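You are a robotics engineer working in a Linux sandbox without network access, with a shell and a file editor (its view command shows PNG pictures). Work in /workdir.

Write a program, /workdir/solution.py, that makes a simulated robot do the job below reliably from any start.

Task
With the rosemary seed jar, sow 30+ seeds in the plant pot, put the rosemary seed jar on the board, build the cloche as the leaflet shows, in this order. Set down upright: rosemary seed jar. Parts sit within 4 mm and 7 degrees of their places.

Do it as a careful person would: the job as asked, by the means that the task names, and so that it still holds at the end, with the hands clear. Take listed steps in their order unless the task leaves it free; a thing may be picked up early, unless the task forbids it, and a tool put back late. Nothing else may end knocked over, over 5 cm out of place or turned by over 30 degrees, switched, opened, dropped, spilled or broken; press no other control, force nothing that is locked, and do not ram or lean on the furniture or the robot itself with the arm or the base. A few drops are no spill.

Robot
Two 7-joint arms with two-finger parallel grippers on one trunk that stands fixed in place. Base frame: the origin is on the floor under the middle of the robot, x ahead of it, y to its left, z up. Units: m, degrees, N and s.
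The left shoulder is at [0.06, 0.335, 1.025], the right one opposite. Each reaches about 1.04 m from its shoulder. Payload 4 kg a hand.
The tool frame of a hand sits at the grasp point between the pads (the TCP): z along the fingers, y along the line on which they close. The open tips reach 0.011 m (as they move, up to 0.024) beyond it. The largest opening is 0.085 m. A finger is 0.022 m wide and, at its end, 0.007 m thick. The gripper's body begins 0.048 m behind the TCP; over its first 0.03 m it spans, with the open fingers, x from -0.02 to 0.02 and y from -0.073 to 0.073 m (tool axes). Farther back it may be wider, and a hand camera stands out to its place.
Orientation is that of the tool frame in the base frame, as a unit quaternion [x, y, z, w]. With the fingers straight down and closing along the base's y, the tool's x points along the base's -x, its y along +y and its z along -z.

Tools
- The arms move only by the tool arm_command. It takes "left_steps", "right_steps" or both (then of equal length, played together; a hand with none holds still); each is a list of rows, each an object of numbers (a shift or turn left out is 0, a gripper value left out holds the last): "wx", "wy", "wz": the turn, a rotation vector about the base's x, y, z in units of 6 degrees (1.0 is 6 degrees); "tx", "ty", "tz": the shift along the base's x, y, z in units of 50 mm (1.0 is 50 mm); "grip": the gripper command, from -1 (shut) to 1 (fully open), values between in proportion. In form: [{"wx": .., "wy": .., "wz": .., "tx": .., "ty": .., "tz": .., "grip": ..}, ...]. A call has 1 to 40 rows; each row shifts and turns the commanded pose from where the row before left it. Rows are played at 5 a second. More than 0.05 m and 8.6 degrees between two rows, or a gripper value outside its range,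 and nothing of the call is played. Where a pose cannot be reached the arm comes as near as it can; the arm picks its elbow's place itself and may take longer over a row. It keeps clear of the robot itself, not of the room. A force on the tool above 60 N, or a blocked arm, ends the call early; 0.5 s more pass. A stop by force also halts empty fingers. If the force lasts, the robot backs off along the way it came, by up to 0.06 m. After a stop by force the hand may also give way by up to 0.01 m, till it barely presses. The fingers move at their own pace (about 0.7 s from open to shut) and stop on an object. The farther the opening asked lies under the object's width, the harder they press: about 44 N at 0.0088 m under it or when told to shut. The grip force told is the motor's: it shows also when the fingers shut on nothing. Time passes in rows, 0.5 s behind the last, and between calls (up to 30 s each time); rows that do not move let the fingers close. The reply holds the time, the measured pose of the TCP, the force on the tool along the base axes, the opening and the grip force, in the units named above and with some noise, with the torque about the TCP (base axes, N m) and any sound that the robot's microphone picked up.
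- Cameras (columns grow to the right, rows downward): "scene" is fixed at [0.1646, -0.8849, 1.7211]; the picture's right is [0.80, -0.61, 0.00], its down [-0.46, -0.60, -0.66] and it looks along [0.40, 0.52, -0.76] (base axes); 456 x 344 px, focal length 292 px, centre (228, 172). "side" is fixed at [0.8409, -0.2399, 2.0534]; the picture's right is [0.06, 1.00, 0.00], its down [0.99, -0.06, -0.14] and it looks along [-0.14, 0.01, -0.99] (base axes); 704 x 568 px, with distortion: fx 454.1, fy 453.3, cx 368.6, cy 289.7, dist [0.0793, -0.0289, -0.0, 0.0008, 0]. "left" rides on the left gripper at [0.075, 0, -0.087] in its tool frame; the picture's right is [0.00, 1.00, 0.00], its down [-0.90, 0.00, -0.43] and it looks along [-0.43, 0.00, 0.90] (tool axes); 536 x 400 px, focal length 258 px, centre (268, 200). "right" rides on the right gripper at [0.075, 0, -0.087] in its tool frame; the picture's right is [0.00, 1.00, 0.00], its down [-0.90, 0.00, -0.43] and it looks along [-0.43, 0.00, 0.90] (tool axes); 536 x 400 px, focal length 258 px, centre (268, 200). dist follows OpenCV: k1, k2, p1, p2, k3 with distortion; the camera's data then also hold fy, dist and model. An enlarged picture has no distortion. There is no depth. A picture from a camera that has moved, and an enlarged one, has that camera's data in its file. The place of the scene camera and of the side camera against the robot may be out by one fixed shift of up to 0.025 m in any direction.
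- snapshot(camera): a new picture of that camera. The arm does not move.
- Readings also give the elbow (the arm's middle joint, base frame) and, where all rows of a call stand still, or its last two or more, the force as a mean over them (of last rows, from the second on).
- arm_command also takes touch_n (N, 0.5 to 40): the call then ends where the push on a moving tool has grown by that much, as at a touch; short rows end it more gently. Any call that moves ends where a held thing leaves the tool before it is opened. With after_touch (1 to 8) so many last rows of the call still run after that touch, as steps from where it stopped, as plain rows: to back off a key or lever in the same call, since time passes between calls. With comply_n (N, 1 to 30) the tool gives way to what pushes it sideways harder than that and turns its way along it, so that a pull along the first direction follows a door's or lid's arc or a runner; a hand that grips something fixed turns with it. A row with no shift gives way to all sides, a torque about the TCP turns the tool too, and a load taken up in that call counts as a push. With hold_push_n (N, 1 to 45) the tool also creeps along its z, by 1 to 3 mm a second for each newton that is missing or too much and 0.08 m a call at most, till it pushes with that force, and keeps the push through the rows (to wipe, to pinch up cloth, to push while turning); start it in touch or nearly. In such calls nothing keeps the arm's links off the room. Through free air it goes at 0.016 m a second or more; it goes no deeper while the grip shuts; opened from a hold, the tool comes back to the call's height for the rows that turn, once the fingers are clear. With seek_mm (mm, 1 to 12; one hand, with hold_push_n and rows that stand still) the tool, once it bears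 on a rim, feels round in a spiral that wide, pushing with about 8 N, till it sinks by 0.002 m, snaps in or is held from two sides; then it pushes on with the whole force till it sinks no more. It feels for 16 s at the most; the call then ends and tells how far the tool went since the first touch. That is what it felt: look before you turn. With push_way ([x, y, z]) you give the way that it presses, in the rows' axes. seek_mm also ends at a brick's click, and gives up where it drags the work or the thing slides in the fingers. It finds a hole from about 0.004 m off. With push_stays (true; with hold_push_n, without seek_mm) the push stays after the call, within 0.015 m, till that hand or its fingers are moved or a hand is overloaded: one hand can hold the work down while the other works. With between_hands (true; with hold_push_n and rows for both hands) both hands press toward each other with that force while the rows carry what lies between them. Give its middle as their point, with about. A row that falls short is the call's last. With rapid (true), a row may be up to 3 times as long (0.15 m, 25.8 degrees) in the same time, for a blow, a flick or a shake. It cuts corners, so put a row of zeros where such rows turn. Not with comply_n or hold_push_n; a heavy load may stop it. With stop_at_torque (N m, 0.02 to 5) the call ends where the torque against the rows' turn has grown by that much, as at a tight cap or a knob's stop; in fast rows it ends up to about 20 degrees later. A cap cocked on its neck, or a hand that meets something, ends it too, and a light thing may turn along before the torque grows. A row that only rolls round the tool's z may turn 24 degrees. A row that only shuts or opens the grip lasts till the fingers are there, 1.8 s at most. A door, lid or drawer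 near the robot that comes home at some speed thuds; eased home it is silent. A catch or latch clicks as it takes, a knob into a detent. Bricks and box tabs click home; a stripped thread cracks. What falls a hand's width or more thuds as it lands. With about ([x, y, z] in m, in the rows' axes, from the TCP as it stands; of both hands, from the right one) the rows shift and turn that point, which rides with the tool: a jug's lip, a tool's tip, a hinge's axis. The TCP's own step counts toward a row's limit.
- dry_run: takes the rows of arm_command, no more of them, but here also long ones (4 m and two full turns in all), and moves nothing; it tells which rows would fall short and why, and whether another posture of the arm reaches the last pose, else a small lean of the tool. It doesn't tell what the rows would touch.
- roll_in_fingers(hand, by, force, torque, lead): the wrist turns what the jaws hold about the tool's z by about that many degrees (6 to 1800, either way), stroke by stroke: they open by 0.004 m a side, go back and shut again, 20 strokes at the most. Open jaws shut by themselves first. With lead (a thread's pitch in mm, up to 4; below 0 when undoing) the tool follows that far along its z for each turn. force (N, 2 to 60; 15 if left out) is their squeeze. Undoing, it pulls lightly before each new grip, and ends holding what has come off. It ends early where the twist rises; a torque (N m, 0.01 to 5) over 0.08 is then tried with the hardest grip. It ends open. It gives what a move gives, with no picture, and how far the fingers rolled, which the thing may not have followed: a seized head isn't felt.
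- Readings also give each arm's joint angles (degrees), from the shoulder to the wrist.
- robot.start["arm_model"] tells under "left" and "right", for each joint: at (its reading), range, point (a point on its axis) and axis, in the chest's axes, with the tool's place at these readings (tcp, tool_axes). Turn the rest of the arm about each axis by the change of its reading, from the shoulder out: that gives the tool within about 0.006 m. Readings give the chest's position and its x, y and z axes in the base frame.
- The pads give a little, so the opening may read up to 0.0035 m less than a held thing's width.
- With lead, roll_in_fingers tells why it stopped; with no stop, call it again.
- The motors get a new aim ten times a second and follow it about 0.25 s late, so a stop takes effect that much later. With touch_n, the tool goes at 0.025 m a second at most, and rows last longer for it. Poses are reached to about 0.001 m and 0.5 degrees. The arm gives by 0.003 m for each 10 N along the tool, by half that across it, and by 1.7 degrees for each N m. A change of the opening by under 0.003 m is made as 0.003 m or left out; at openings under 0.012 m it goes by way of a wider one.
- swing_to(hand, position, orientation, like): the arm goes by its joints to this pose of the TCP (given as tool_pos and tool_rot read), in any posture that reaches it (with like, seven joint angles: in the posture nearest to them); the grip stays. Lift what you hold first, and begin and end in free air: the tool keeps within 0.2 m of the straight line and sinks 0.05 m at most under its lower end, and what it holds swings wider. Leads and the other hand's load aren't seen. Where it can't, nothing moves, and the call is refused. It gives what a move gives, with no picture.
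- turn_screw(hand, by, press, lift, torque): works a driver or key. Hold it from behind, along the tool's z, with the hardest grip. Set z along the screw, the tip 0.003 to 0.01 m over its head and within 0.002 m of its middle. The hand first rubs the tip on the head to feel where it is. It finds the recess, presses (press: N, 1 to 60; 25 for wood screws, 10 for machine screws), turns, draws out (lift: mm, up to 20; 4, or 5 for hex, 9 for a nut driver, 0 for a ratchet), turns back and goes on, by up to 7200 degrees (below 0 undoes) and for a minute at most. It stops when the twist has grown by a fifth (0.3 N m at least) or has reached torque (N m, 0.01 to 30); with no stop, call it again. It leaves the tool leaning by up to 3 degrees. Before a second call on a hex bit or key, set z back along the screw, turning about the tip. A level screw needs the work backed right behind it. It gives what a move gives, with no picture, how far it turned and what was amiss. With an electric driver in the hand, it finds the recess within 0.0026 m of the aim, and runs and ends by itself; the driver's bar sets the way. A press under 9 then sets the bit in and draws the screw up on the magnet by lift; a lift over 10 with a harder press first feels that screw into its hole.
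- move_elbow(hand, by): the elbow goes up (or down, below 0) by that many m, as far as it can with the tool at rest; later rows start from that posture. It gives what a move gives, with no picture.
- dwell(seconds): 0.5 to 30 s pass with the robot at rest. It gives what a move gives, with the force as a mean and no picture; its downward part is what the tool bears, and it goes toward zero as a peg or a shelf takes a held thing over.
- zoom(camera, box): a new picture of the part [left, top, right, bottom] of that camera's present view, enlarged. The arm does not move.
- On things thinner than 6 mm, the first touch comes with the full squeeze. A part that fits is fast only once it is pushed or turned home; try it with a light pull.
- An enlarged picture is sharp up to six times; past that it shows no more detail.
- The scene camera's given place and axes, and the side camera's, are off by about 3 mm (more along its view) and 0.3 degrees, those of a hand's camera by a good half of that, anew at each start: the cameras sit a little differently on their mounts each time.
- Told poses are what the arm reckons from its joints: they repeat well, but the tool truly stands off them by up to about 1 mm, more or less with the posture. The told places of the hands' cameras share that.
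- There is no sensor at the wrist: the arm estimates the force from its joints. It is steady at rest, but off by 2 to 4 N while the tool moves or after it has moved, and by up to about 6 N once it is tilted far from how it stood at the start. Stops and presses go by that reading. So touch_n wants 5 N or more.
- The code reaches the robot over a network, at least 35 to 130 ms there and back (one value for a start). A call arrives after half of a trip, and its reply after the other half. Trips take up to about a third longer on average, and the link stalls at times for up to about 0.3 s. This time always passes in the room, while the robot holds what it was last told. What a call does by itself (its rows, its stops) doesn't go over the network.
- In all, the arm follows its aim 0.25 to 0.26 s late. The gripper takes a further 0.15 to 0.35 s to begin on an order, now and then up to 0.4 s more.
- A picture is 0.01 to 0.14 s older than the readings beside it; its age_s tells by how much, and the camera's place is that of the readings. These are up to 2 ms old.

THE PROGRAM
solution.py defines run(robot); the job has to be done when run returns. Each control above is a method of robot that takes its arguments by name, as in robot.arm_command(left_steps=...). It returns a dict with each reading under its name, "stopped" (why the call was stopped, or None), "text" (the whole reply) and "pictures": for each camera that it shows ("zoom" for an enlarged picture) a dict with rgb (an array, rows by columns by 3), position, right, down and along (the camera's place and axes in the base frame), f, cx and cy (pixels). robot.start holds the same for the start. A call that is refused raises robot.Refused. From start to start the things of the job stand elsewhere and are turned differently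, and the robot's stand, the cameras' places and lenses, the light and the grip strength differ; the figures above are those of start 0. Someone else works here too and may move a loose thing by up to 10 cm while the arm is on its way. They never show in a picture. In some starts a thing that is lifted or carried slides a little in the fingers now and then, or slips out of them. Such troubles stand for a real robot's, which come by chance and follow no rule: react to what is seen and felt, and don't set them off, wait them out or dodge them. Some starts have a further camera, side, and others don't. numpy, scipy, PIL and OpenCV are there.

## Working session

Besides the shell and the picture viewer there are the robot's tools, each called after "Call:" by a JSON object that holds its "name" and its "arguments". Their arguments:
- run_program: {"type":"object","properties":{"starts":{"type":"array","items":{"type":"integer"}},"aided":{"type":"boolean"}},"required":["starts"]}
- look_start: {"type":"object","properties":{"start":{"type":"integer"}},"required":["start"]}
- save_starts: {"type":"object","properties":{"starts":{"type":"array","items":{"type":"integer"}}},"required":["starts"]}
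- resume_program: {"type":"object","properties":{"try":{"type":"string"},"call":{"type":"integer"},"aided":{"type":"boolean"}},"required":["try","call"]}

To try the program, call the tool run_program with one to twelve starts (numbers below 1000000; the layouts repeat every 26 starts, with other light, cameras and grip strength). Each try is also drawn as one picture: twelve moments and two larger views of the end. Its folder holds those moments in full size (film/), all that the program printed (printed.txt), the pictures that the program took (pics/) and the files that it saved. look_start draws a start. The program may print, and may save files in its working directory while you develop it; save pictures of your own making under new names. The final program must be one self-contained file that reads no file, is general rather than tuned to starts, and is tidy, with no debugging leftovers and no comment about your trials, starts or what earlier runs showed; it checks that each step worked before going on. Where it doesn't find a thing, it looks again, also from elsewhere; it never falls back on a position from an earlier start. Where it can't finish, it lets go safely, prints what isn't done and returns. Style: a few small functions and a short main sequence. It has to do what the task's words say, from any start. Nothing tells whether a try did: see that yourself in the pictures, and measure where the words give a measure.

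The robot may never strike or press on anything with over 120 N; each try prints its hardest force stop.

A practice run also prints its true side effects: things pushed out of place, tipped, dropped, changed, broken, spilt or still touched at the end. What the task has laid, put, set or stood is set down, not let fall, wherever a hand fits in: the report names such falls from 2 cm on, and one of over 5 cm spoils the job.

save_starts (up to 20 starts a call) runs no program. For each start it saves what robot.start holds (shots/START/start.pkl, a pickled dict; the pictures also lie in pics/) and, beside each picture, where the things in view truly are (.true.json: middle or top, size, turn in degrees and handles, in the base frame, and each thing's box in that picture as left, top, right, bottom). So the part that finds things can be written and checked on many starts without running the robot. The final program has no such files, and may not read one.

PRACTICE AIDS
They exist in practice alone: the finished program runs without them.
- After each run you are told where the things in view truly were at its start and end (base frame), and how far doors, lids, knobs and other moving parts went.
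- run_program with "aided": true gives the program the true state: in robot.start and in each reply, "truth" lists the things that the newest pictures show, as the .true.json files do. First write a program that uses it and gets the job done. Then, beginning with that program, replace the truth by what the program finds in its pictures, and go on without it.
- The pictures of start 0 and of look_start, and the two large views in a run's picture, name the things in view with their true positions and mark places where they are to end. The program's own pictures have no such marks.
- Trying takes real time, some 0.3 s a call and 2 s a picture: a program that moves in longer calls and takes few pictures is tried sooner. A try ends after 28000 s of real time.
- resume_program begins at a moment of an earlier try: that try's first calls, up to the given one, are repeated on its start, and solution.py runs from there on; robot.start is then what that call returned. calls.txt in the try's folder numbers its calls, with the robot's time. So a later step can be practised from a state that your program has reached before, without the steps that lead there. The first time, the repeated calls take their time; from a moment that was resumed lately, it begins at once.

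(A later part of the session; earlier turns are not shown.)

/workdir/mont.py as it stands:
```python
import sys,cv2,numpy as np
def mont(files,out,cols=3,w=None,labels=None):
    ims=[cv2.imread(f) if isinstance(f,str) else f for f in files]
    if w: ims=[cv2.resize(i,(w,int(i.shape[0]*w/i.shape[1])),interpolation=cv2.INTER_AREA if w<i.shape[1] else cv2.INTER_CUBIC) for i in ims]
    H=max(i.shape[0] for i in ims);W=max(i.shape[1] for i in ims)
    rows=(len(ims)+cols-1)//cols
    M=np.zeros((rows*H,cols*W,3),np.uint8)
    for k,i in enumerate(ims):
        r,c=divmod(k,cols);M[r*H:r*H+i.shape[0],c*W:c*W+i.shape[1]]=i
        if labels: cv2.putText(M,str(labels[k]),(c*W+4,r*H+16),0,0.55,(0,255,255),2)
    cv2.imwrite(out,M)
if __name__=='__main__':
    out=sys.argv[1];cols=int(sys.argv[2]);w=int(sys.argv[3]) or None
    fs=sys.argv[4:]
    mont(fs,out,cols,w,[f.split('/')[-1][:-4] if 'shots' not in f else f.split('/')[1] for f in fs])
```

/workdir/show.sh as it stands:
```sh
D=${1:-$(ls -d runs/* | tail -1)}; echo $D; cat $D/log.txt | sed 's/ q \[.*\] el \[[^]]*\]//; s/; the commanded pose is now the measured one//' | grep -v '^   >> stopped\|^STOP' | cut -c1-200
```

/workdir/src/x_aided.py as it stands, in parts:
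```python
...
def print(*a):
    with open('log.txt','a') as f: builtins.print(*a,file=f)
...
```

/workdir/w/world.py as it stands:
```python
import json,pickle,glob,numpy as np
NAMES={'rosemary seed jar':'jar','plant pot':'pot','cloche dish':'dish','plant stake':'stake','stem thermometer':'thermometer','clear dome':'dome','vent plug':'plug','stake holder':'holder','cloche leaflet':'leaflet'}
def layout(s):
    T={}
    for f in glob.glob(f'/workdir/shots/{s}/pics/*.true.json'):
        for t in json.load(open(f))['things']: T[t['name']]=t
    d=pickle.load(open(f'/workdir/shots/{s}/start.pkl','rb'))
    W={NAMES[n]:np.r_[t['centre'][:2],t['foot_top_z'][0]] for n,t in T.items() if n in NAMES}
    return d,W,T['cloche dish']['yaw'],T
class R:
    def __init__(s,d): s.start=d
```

```bash
cd /workdir; for s in 0 2; do echo == $s; grep -v '^park\|^swung\|^near\|>> stopped\|PLAN on' runs/018_start$s/log.txt | sed 's/ q \[.*\] el \[[^]]*\]//; s/; the commanded pose.*//; s/np.float64//g; s/stopped in row [0-9]* ([a-z]* hand): the force on the tool changed by as much as was asked/TOUCH/' | grep -v '^   held' | cut -c1-170; done
```

```text
== 0
PLAN [(0.2), (0.2)] left yaw 0 lean 36 roll 180 [  50.   11.  -16.   63. -145.  -90.  120.] cpu 0.0
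PLAN [(7.8), (1.0)] right yaw 0 lean 70 roll 180 [ 62.  57. -21.  33. -94. -74.  98.] cpu 4.6
grip right t 65.0 [0.6964, 0.2791, 0.8471] F [0.3, 2.0, 0.5] w 0.0383 17.3 None
roll right t 79.3 [0.9456, -0.077, 0.9703] F [-1.0, 1.9, -1.2] w 0.0383 16.7 None
poured right t 83.5 [0.9376, -0.0974, 0.9726] F [-1.3, 2.2, -2.7] w 0.0383 17.3 None
back right t 91.7 [0.9233, -0.1067, 0.9787] F [-0.9, 1.8, -0.9] w 0.0383 17.2 None
   SLID jar_over jar [-3.1  0.  -0.1] tilt 1 w 0.0383
   SLID jar_low jar [-3.5  1.4  0.4] tilt 1 w 0.0383
down right t 99.8 [0.6008, 0.0315, 0.8585] F [-1.2, 1.2, 0.2] w 0.0383 17.2 TOUCH
[0.60022449 0.03202087 0.856     ]
   SLID jar_down jar [-3.7  0.8 -0.2] tilt 1 w 0.0383
   T jar_down jar [0.599, 0.032, 0.851] yaw -87.0 tilt 1 [0.808, 0.895]
   changed jar [0.697 0.279 0.8  ] -> [0.6   0.032 0.808]
   T jar_set jar [0.6, 0.032, 0.851] yaw -87.0 tilt 0 [0.808, 0.894]
PLAN [(7.7), (8.3)] left yaw -12 lean 70 roll 180 [ 21.  50. -38.  54.  95.  41. -76.] cpu 0.6
grip left t 138.9 [0.9194, -0.1052, 0.8423] F [-0.8, 0.9, 0.9] w 0.0772 3.8 None
lift left t 141.3 [0.9203, -0.1052, 0.898] F [0.4, 1.5, -1.9] w 0.0772 3.0 None
over left t 145.6 [0.6515, -0.0905, 0.8981] F [1.3, 2.2, -2.2] w 0.0772 3.1 None
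   T pot_over pot [0.657, -0.089, 0.901] yaw 103.0 tilt 0 [0.858, 0.944]
down left t 149.1 [0.651, -0.0912, 0.8681] F [1.3, 2.4, 2.7] w 0.0769 2.6 stopped in row 10 (left hand): the held thing left the tool
[ 0.65108741 -0.09183165  0.873     ]
   SLID pot_down pot [ 6.1  0.5 -1.3] tilt 0 w 0.0769
   T pot_down pot [0.657, -0.089, 0.878] yaw 103.0 tilt 0 [0.835, 0.92]
   T pot_down dish [0.656, -0.09, 0.826] yaw -92.0 tilt 0 [0.808, 0.845]
   changed pot [ 0.924 -0.106  0.803] -> [ 0.657 -0.089  0.835]
   T pot_set pot [0.657, -0.089, 0.878] yaw 103.0 tilt 0 [0.835, 0.92]
   T pot_set dish [0.656, -0.09, 0.826] yaw -92.0 tilt 0 [0.808, 0.845]
PLAN [(0.3), (0.2)] right yaw -2 lean 35 roll 0 [ 50.  44. -17.  32.  42.  87. 122.] cpu 0.1
grip right t 176.6 [0.6126, 0.144, 0.9369] F [0.3, 0.5, 1.6] w 0.0033 38.6 None
   T stake_over stake [0.659, -0.03, 0.909] yaw -92.0 tilt 0 [0.852, 0.967]
in right t 187.0 [0.6521, -0.0309, 0.9488] F [0.4, 0.4, 1.1] w 0.0033 38.5 None
   T stake_in stake [0.658, -0.031, 0.88] yaw -92.0 tilt 0 [0.822, 0.937]
   MOVED stake_open t None stake [0.658, -0.031, 0.88] -92.0 -> [ 0.658 -0.032  0.872] -92.0 tilt 0
   T stake_open stake [0.658, -0.032, 0.872] yaw -92.0 tilt 0 [0.815, 0.93]
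   T stake_set pot [0.657, -0.089, 0.878] yaw 103.0 tilt 0 [0.835, 0.92]
   T stake_set dish [0.656, -0.09, 0.826] yaw -92.0 tilt 0 [0.808, 0.845]
   changed stake [0.618 0.144 0.812] -> [ 0.658 -0.032  0.815]
   T stake_set stake [0.658, -0.032, 0.873] yaw -92.0 tilt 0 [0.815, 0.93]
PLAN [(2.8), inf] left yaw -2 lean 35 roll 0 [ 58.  30.  65.  70. 151. -60.   3.] cpu 0.1
grip left t 216.6 [0.7052, 0.1452, 0.9358] F [0.4, 0.8, 1.3] w 0.0139 44.1 None
   T thermometer_over thermometer [0.654, -0.154, 0.913] yaw -91.0 tilt 4 [0.855, 0.971]
in left t 228.0 [0.6485, -0.1523, 0.9496] F [-0.2, 1.3, 1.6] w 0.0139 43.9 None
   T thermometer_in thermometer [0.656, -0.15, 0.883] yaw -91.0 tilt 3 [0.825, 0.941]
   MOVED thermometer_open t None thermometer [0.656, -0.15, 0.883] -91.0 -> [ 0.657 -0.151  0.872] -96.0 tilt 4
   T thermometer_open thermometer [0.657, -0.151, 0.872] yaw -96.0 tilt 4 [0.814, 0.93]
   T thermometer_set pot [0.657, -0.089, 0.878] yaw 103.0 tilt 0 [0.835, 0.92]
   T thermometer_set dish [0.656, -0.09, 0.826] yaw -92.0 tilt 0 [0.808, 0.845]
   changed thermometer [0.711 0.145 0.811] -> [ 0.657 -0.151  0.814]
   T thermometer_set thermometer [0.657, -0.151, 0.872] yaw -96.0 tilt 4 [0.814, 0.93]
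PLAN [inf, (0.1)] right yaw -24 lean 18 roll 0 [ -4.  28. -29.  55.  26.  87. 137.] cpu 0.4
grip right t 259.2 [0.6471, -0.2838, 0.9937] F [0.1, 0.7, 1.8] w 0.0376 31.7 None
over right t 264.6 [0.6534, -0.0897, 1.1312] F [0.5, -0.5, -0.6] w 0.0376 31.4 None
   T dome_over dish [0.656, -0.09, 0.826] yaw -92.0 tilt 0 [0.808, 0.845]
   T dome_over dome [0.657, -0.09, 1.038] yaw -68.0 tilt 0 [0.945, 1.132]
low right t 270.3 [0.6528, -0.0902, 1.0257] F [1.3, 0.4, 0.9] w 0.0376 31.1 None
   T dome_low dome [0.657, -0.09, 0.933] yaw -68.0 tilt 0 [0.84, 1.027]
down right t 273.4 [0.6528, -0.0906, 1.0006] F [0.1, 0.2, 1.2] w 0.0376 31.5 TOUCH
   T dome_down dish [0.656, -0.09, 0.826] yaw -92.0 tilt 0 [0.808, 0.845]
   T dome_down dome [0.656, -0.091, 0.908] yaw -68.0 tilt 0 [0.815, 1.001]
   T dome_set dish [0.656, -0.09, 0.826] yaw -92.0 tilt 0 [0.808, 0.845]
   changed dome [ 0.65  -0.285  0.808] -> [ 0.656 -0.09   0.815]
   T dome_set dome [0.656, -0.09, 0.908] yaw -68.0 tilt 0 [0.815, 1.001]
PLAN [(15.1), inf] left yaw -36 lean 20 roll 0 [ 27.  43.  32.  27. 149. -94.  22.] cpu 0.5
   MOVED plug_close t None plug [0.711, 0.058, 0.82] -92.0 -> [0.643 0.089 0.82 ] -95.0 tilt 0
   changed plug [0.711 0.058 0.808] -> [0.643 0.089 0.808]
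PLAN [(15.8), (10.0)] right yaw 36 lean 20 roll 0 [ 45.  46.  47.  23. 141. -97.   9.] cpu 0.8
grip right t 338.3 [0.6392, 0.0859, 0.8449] F [1.3, 1.0, 0.7] w 0.038 26.2 None
over right t 343.4 [0.6516, -0.0924, 1.0702] F [1.5, 0.5, 1.0] w 0.038 26.0 None
   T plug_over dome [0.656, -0.09, 0.908] yaw -68.0 tilt 0 [0.815, 1.001]
   T plug_over plug [0.656, -0.091, 1.045] yaw -107.0 tilt 0 [1.033, 1.058]
down right t 348.1 [0.6515, -0.0919, 1.0315] F [1.2, 0.8, 0.8] w 0.038 26.2 TOUCH
   T plug_down dome [0.655, -0.09, 0.908] yaw -68.0 tilt 0 [0.815, 1.001]
   T plug_down plug [0.656, -0.09, 1.007] yaw -107.0 tilt 0 [0.994, 1.02]
   T plug_free plug [0.656, -0.09, 1.007] yaw -107.0 tilt 0 [0.994, 1.019]
press8 right t 355.1 [0.6585, -0.088, 1.0456] F [0.5, 0.4, 2.2] w 0.0125 0.0 TOUCH
   T plug_press dome [0.655, -0.09, 0.908] yaw -68.0 tilt 0 [0.815, 1.001]
   T plug_press plug [0.656, -0.09, 1.007] yaw -107.0 tilt 1 [0.994, 1.02]
press15 right t 358.5 [0.6582, -0.0896, 1.043] F [1.7, 0.2, 1.0] w 0.0125 0.1 TOUCH
   MOVED plug_press t None plug [0.656, -0.09, 1.007] -107.0 -> [ 0.656 -0.09   1.004] -107.0 tilt 5
   T plug_press dome [0.655, -0.09, 0.908] yaw -68.0 tilt 0 [0.815, 1.001]
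   T plug_press plug [0.656, -0.09, 1.004] yaw -107.0 tilt 5 [0.989, 1.019]
press30 right t 363.4 [0.6567, -0.0899, 1.0384] F [0.5, 0.4, 4.3] w 0.0125 0.0 TOUCH
   MOVED plug_press t None plug [0.656, -0.09, 1.004] -107.0 -> [ 0.657 -0.09   0.999] -107.0 tilt 0
   T plug_press dome [0.656, -0.09, 0.907] yaw -68.0 tilt 0 [0.814, 1.0]
   T plug_press plug [0.657, -0.09, 0.999] yaw -107.0 tilt 0 [0.987, 1.012]
   T plug_set pot [0.657, -0.089, 0.878] yaw 103.0 tilt 0 [0.835, 0.92]
   T plug_set stake [0.659, -0.032, 0.872] yaw -92.0 tilt 0 [0.815, 0.93]
   T plug_set thermometer [0.657, -0.151, 0.872] yaw -96.0 tilt 4 [0.814, 0.93]
   T plug_set dome [0.656, -0.09, 0.908] yaw -68.0 tilt 0 [0.815, 1.001]
   T plug_set plug [0.656, -0.09, 1.001] yaw -107.0 tilt 0 [0.989, 1.014]
== 2
PLAN [(0.2), (0.1)] right yaw 0 lean 36 roll 180 [ 56.  10.  -7.  63.  33.  89. -58.] cpu 0.0
PLAN [(11.0), (11.3)] left yaw -60 lean 70 roll 180 [-69.  59. -83.  75.  -7.  58.  74.] cpu 4.4
grip left t 40.5 [0.6802, 0.3089, 0.8484] F [-0.4, 1.1, 1.7] w 0.0396 19.7 None
   SLID over jar [ 2.  -0.4 -0. ] tilt 1 w 0.0396
roll left t 55.6 [0.9148, -0.0682, 0.9717] F [-1.9, -1.1, 0.6] w 0.0393 18.3 None
poured left t 60.0 [0.9065, -0.0486, 0.9739] F [-1.7, -1.0, 0.4] w 0.0393 18.1 None
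back left t 68.4 [0.8923, -0.0397, 0.981] F [-1.3, 0.0, 2.3] w 0.0393 17.2 None
   SLID sown jar [ 1.3  0.7 -2. ] tilt 1 w 0.0393
down left t 77.2 [0.6971, -0.2318, 0.8572] F [-0.4, 1.0, 1.7] w 0.0393 17.2 TOUCH
[ 0.69799726 -0.23268609  0.856     ]
   T jar_down jar [0.696, -0.232, 0.853] yaw -62.0 tilt 1 [0.81, 0.897]
   changed jar [0.68  0.309 0.8  ] -> [ 0.696 -0.232  0.81 ]
   T jar_set jar [0.696, -0.232, 0.853] yaw -62.0 tilt 1 [0.81, 0.897]
PLAN [(17.2), (17.5)] left yaw 0 lean 70 roll 180 [ 24.  46. -33.  61. -84. -52.  92.] cpu 0.7
grip left t 105.1 [0.8879, -0.0397, 0.8417] F [-1.5, -0.4, 4.6] w 0.0779 3.1 None
lift left t 107.4 [0.889, -0.0397, 0.898] F [-1.8, 1.6, -0.5] w 0.0775 2.3 None
over left t 111.4 [0.6617, -0.0867, 0.8978] F [-0.9, 0.0, 0.0] w 0.0775 2.8 None
   T pot_over pot [0.667, -0.087, 0.901] yaw 165.0 tilt 0 [0.858, 0.944]
down left t 115.4 [0.6596, -0.0849, 0.8673] F [-1.6, 1.3, 5.0] w 0.0775 2.6 None
[ 0.65908741 -0.08383165  0.873     ]
   SLID pot_down pot [ 6.7 -0.1 -3.3] tilt 1 w 0.0775
   T pot_down pot [0.665, -0.085, 0.879] yaw 165.0 tilt 1 [0.836, 0.923]
   T pot_down dish [0.665, -0.085, 0.828] yaw 95.0 tilt 1 [0.808, 0.848]
   changed pot [ 0.893 -0.04   0.803] -> [ 0.665 -0.085  0.836]
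   T pot_set pot [0.665, -0.085, 0.879] yaw 165.0 tilt 1 [0.836, 0.923]
   T pot_set dish [0.665, -0.085, 0.828] yaw 95.0 tilt 1 [0.808, 0.848]
PLAN [inf, (30.0)] right yaw 5 lean 35 roll 0 [ -38.   34.  -71.   71. -134.  -64.  -24.] cpu 0.1
grip right t 150.8 [0.7239, -0.3185, 0.9402] F [-1.1, 0.2, 0.6] w 0.0033 33.9 None
   T stake_over stake [0.671, -0.146, 0.912] yaw 95.0 tilt 1 [0.854, 0.969]
in right t 162.2 [0.664, -0.1432, 0.9499] F [-0.2, -1.5, 0.6] w 0.0033 33.9 None
   T stake_in stake [0.67, -0.143, 0.882] yaw 95.0 tilt 1 [0.824, 0.939]
   MOVED stake_open t None stake [0.67, -0.143, 0.882] 95.0 -> [ 0.67  -0.143  0.874] 95.0 tilt 0
   T stake_open stake [0.67, -0.143, 0.874] yaw 95.0 tilt 0 [0.817, 0.932]
   T stake_set pot [0.665, -0.085, 0.879] yaw 165.0 tilt 1 [0.836, 0.923]
   T stake_set dish [0.665, -0.085, 0.828] yaw 95.0 tilt 1 [0.808, 0.848]
   changed stake [ 0.729 -0.318  0.815] -> [ 0.669 -0.143  0.817]
   T stake_set stake [0.669, -0.143, 0.874] yaw 95.0 tilt 1 [0.817, 0.932]
PLAN [inf, (38.5)] right yaw 5 lean 35 roll 0 [ -56.   18.  -72.   87. -155.  -53.  -14.] cpu 0.1
grip right t 179.2 [0.6301, -0.3271, 0.9373] F [0.9, -0.2, 1.0] w 0.0135 38.6 None
   T thermometer_over thermometer [0.659, -0.021, 0.913] yaw 94.0 tilt 7 [0.855, 0.971]
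in right t 192.1 [0.6542, -0.023, 0.9648] F [-0.8, -0.3, 0.4] w 0.0135 38.3 TOUCH
   T thermometer_in thermometer [0.66, -0.025, 0.898] yaw 94.0 tilt 7 [0.84, 0.956]
in right t 196.9 [0.6564, -0.0231, 0.9484] F [0.2, -0.2, -0.5] w 0.0135 39.2 None
   T thermometer_in thermometer [0.664, -0.026, 0.882] yaw 94.0 tilt 8 [0.824, 0.94]
   MOVED thermometer_open t None thermometer [0.664, -0.026, 0.882] 94.0 -> [0.563 0.041 0.815] 53.0 tilt 89
   T thermometer_open thermometer [0.563, 0.041, 0.815] yaw 53.0 tilt 89 [0.805, 0.826]
   T thermometer_set pot [0.665, -0.085, 0.879] yaw 165.0 tilt 1 [0.836, 0.923]
   T thermometer_set dish [0.665, -0.085, 0.828] yaw 95.0 tilt 1 [0.808, 0.848]
   changed thermometer [ 0.636 -0.327  0.812] -> [0.563 0.041 0.805]
   T thermometer_set thermometer [0.563, 0.041, 0.815] yaw 53.0 tilt 89 [0.805, 0.826]
PLAN [(324.8), inf] left yaw -36 lean 18 roll 0 [  39.   34.   52.   50.  -37.   91. -146.] cpu 0.4
grip left t 229.1 [0.6438, 0.1112, 0.9948] F [-1.5, 0.4, 4.6] w 0.0373 26.5 None
over left t 235.0 [0.6595, -0.0535, 1.1303] F [-2.0, 1.1, 1.5] w 0.037 25.1 None
   >> left hand out of reach, approached as far as the arm can: row 9 (row 9: joint 4, 7 at its end (1 is at the shoulder); short by 0.01 m and 1.0 degrees)
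   T dome_over dish [0.665, -0.085, 0.828] yaw 95.0 tilt 1 [0.808, 0.848]
   T dome_over dome [0.663, -0.055, 1.038] yaw 98.0 tilt 1 [0.943, 1.133]
low left t 241.0 [0.6592, -0.0595, 1.0255] F [-0.8, -0.3, 3.3] w 0.037 25.1 None
   T dome_low dome [0.663, -0.062, 0.933] yaw 97.0 tilt 2 [0.837, 1.029]
down left t 242.6 [0.6593, -0.0591, 1.025] F [-0.7, 0.1, 1.9] w 0.037 24.5 TOUCH
   T dome_down dish [0.665, -0.085, 0.828] yaw 95.0 tilt 1 [0.808, 0.848]
   T dome_down dome [0.663, -0.062, 0.933] yaw 97.0 tilt 2 [0.837, 1.029]
   MOVED dome_set t None dome [0.663, -0.062, 0.933] 97.0 -> [ 0.664 -0.059  0.928] 97.0 tilt 5
   T dome_set dish [0.665, -0.085, 0.828] yaw 95.0 tilt 1 [0.808, 0.848]
   changed dome [0.647 0.109 0.808] -> [ 0.664 -0.059  0.828]
   T dome_set dome [0.664, -0.059, 0.928] yaw 97.0 tilt 5 [0.828, 1.027]
PLAN [inf, (1.3)] right yaw -12 lean 20 roll 0 [-17.  29. -60.  64.  40.  86. 133.] cpu 0.6
grip right t 271.4 [0.6228, -0.2385, 0.8472] F [-0.4, -0.6, 0.0] w 0.0376 27.9 None
over right t 278.3 [0.6586, -0.0606, 1.0702] F [-0.7, -1.2, 0.3] w 0.0373 22.5 None
   T plug_over dome [0.663, -0.059, 0.928] yaw 97.0 tilt 5 [0.828, 1.027]
   T plug_over plug [0.664, -0.059, 1.044] yaw 115.0 tilt 1 [1.031, 1.057]
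down right t 282.1 [0.6587, -0.0596, 1.0561] F [1.0, 1.1, 4.0] w 0.0376 23.2 TOUCH
   T plug_down dome [0.664, -0.059, 0.926] yaw 97.0 tilt 5 [0.827, 1.025]
   T plug_down plug [0.664, -0.059, 1.031] yaw 115.0 tilt 2 [1.018, 1.045]
   MOVED plug_free t None plug [0.664, -0.059, 1.031] 115.0 -> [ 0.662 -0.05   1.023] 115.0 tilt 13
   T plug_free plug [0.662, -0.05, 1.023] yaw 115.0 tilt 13 [1.006, 1.04]
press8 right t 289.8 [0.6664, -0.059, 1.0614] F [-1.4, 0.4, 0.9] w 0.0119 0.0 TOUCH
   T plug_press dome [0.664, -0.058, 0.927] yaw 97.0 tilt 5 [0.828, 1.027]
   T plug_press plug [0.663, -0.049, 1.022] yaw 115.0 tilt 10 [1.005, 1.039]
press15 right t 293.1 [0.6647, -0.058, 1.0599] F [-0.8, -1.0, 1.6] w 0.0125 0.6 TOUCH
   T plug_press dome [0.664, -0.058, 0.927] yaw 97.0 tilt 5 [0.827, 1.027]
   T plug_press plug [0.662, -0.048, 1.02] yaw 114.0 tilt 5 [1.005, 1.035]
press30 right t 298.2 [0.667, -0.0584, 1.0575] F [-1.7, -0.6, 6.4] w 0.0119 0.2 TOUCH
   T plug_press dome [0.664, -0.058, 0.926] yaw 97.0 tilt 5 [0.827, 1.026]
   T plug_press plug [0.663, -0.049, 1.018] yaw 114.0 tilt 5 [1.004, 1.033]
   MOVED plug_set t None plug [0.663, -0.049, 1.018] 114.0 -> [ 0.66 -0.05  1.02] 115.0 tilt 5
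   T plug_set pot [0.664, -0.083, 0.879] yaw 165.0 tilt 1 [0.836, 0.923]
   T plug_set stake [0.669, -0.145, 0.874] yaw 95.0 tilt 2 [0.817, 0.932]
   T plug_set thermometer [0.563, 0.041, 0.815] yaw 53.0 tilt 89 [0.805, 0.826]
   T plug_set dome [0.662, -0.059, 0.927] yaw 97.0 tilt 5 [0.827, 1.027]
   T plug_set plug [0.66, -0.05, 1.02] yaw 115.0 tilt 5 [1.006, 1.035]
```

```bash
cd /workdir; D=runs/018_start2; ls $D | grep png | sed 's/.png//' | tr '\n' ' '; f(){ for t in "$@"; do ls $D/[0-9][0-9][0-9]_$t.png | head -1; done; }; python mont.py w/m.png 4 400 $(f survey tile_dishz tile_holderz tile_potz jar_high jar_nearz jar_at jar_up before over sownz seedsz pot_nearz pot_up pot_set pot_setz)
```

```text
001_survey 002_tile_dish 003_tile_dishz 004_tile_jar 005_tile_jarz 006_tile_dome 007_tile_domez 008_survey2 009_tile_pot 010_tile_potz 011_jar_high 012_jar_near 013_jar_nearz 014_jar_close 015_jar_closez 016_jar_at 017_jar_grip 018_jar_up 019_jar_top 020_before 021_beforez 022_over 023_pour1 024_pour2 025_pourback 026_sown 027_sownz 028_jar_over 029_jar_low 030_jar_down 031_jar_set 032_jar_setz 033_seeds 034_seedsz 035_dish 036_dishz 037_pot_high 038_pot_near 039_pot_nearz 040_pot_close 041_pot_closez 042_pot_at 043_pot_grip 044_pot_up 045_pot_over 046_pot_down 047_pot_set 048_pot_setz 049_pot_high 050_stake_high 051_stake_near 052_stake_nearz 053_stake_close 054_stake_closez 055_stake_at 056_stake_grip 057_stake_up 058_stake_upz 059_stake_top 060_stake_topz 061_stake_over 062_stake_overz 063_stake_over2 064_stake_over2z 065_stake_in 066_stake_inz 067_stake_open 068_stake_set 069_stake_setz 070_thermometer_high 071_thermometer_near 072_thermometer_nearz 073_thermometer_close 074_thermometer_closez 075_thermometer_at 076_thermometer_grip 077_thermometer_up 078_thermometer_upz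 079_thermometer_top 080_thermometer_topz 081_thermometer_over 082_thermometer_overz 083_thermometer_over2 084_thermometer_over2z 085_thermometer_in 086_thermometer_inz 087_thermometer_over2 088_thermometer_over2z 089_thermometer_in 090_thermometer_inz 091_thermometer_open 092_thermometer_set 093_thermometer_setz 094_dome_high 095_dome_near 096_dome_nearz 097_dome_close 098_dome_closez 099_dome_at 100_dome_grip 101_dome_up 102_dome_top 103_dome_topz 104_dome_over 105_dome_overz 106_dome_low 107_dome_lowz 108_dome_down 109_dome_downz 110_dome_set 111_dome_setz 112_plug_high 113_plug_near 114_plug_nearz 115_plug_close 116_plug_closez 117_plug_at 118_plug_grip 119_plug_up 120_plug_upz 121_plug_over 122_plug_overz 123_plug_low 124_plug_down 125_plug_downz 126_plug_free 127_plug_freez 128_plug_press 129_plug_press 130_plug_press 131_plug_set 132_plug_setz film ls: cannot access 'runs/018_start2/[0-9][0-9][0-9]_tile_holderz.png': No such file or directory
```

View /workdir/w/m.png

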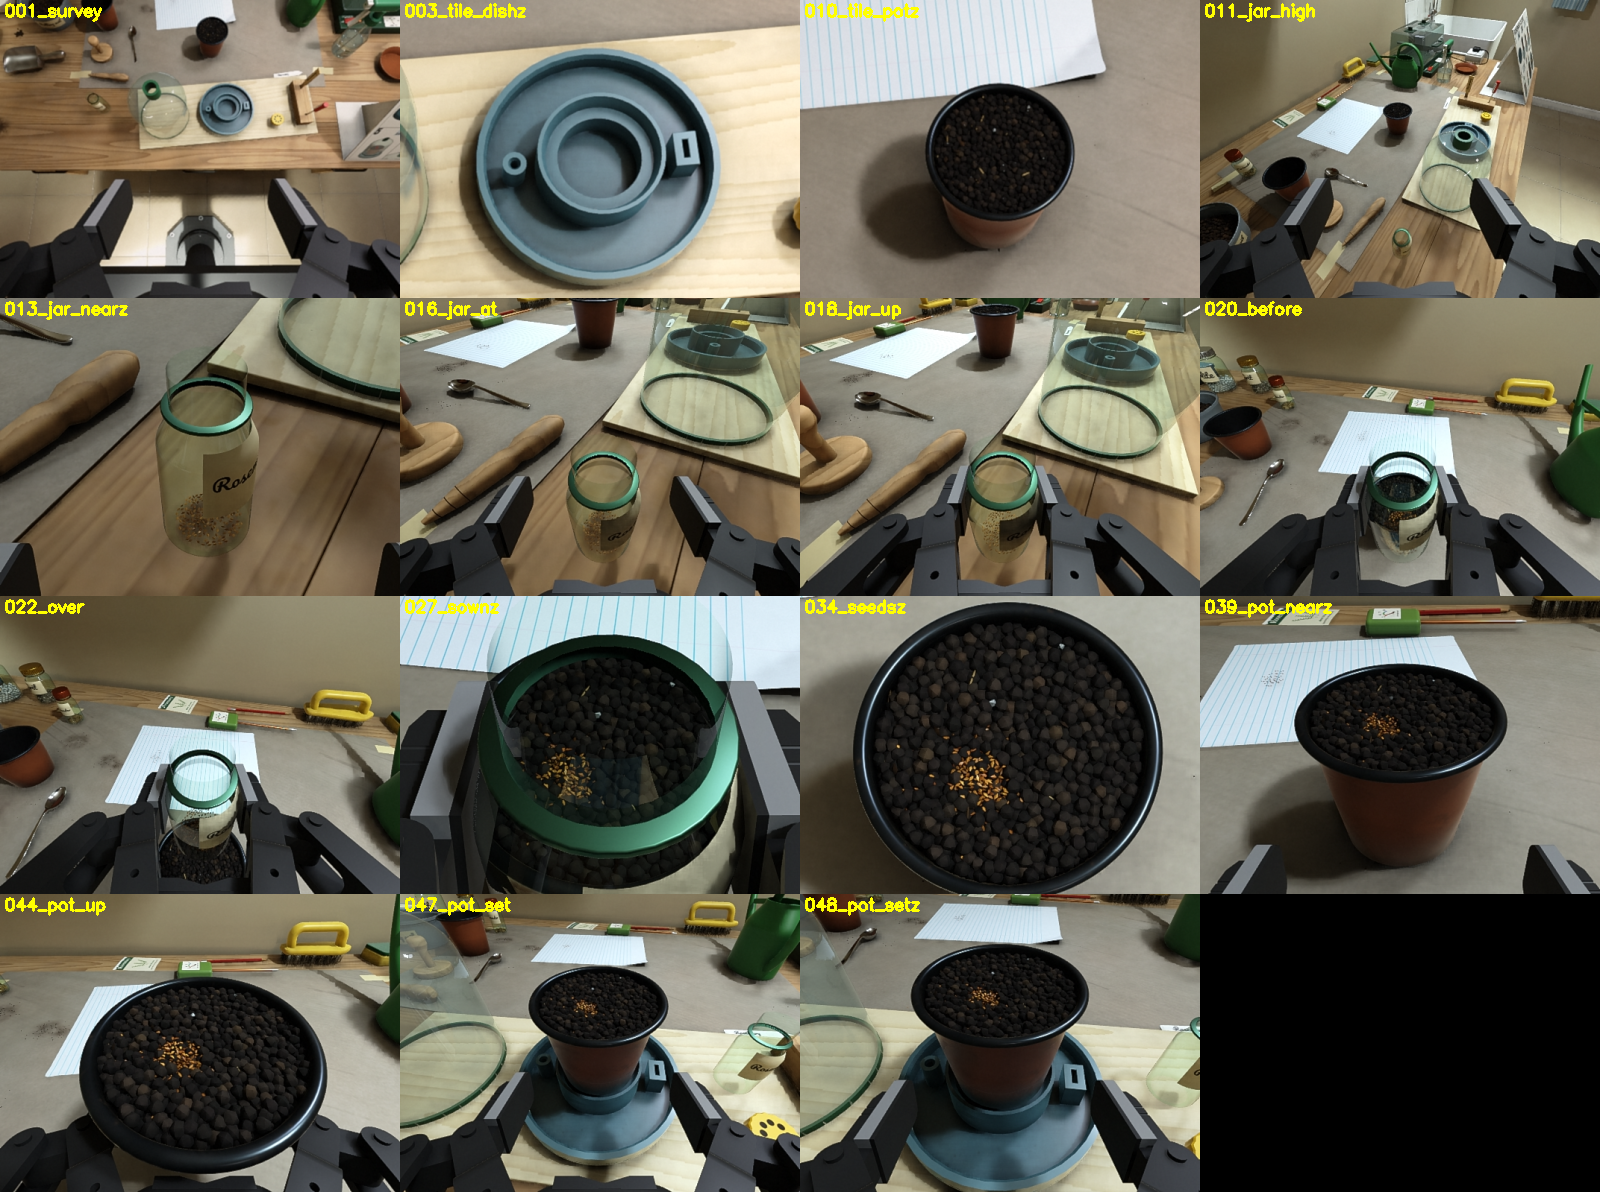

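```bash
cd /workdir; cat w/brk.py | head -30; python - <<'E'
import sys; sys.path.insert(0,'w')
from world import *
d,W,yaw,T=layout(2)
import pprint
m=d['arm_model']['left']
print(m['range']); print(np.round(m['point'],3)); print(m['at'])
E
```

```text
from plantest import *
np.set_printoptions(linewidth=200,suppress=True)
def trace(arm,q,path,C):
    for pose in path:
        c,q=path_cost(arm,q[None],[[pose]],C); q=q[0]
        print('   ',pose[0].round(2),np.degrees(q).round(),posture_costs(arm,q[None],np.zeros(1),C).T[0].round(1),'elbow',arm.chain(q[None])[0][0,3].round(2),round(c[0],1))
    return q
for s in map(int,sys.argv[1:]):
    b=bench(s); arm=b.arms[0]
    jar,pot=b.at['jar'],b.at['pot']; g=jar+JAR_GRIP*Z; spots=b.free_spots()+JAR_GRIP*Z
    fetch=[fetch_path(g,attitude(y,JAR_LEAN,180),0.09)[:3]+[(at_height(g,h),attitude(y,JAR_LEAN,180))] for y in YAWS for h in(1.08,)]
    pours=[[(at_height(p[0][0],1.08),p[0][1])]+p+p[::-3]+[p[0]] for p in [pour_path(pot,y,w) for y in YAWS for w in(1,-1)]]
    sets=[carry_path(spot,attitude(y,JAR_LEAN,180),spot,attitude(y,JAR_LEAN,180),1.02,0.07)[1:] for y in YAWS[2:-2] for spot in spots]
    C=b.cylinders('jar'); legs=[(fetch,C),(pours,C),(sets,C)]
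    c,q,p=best_way(arm,legs,True); print(s,desc(p)); trace(arm,q,p,C); play(arm,q,p,C)
    for k in(1,2):
        c,q,p=best_way(arm,legs[k:],False); print(desc(p,0)); trace(arm,q,p,C); play(arm,q,p,C)
[[-175.0, 175.0], [-126.0, 126.0], [-175.0, 175.0], [2.0, 145.0], [-175.0, 175.0], [-117.0, 117.0], [-175.0, 175.0]]
[[ 0.06   0.33  -0.128]
 [ 0.059  0.335  0.   ]
 [ 0.122  0.349  0.2  ]
 [ 0.182  0.351  0.402]
 [ 0.346  0.223  0.388]
 [ 0.431  0.16   0.38 ]
 [ 0.431  0.16   0.212]]
[-6.35, 17.69, -43.02, 81.29, 11.81, 85.76, 143.61]
```

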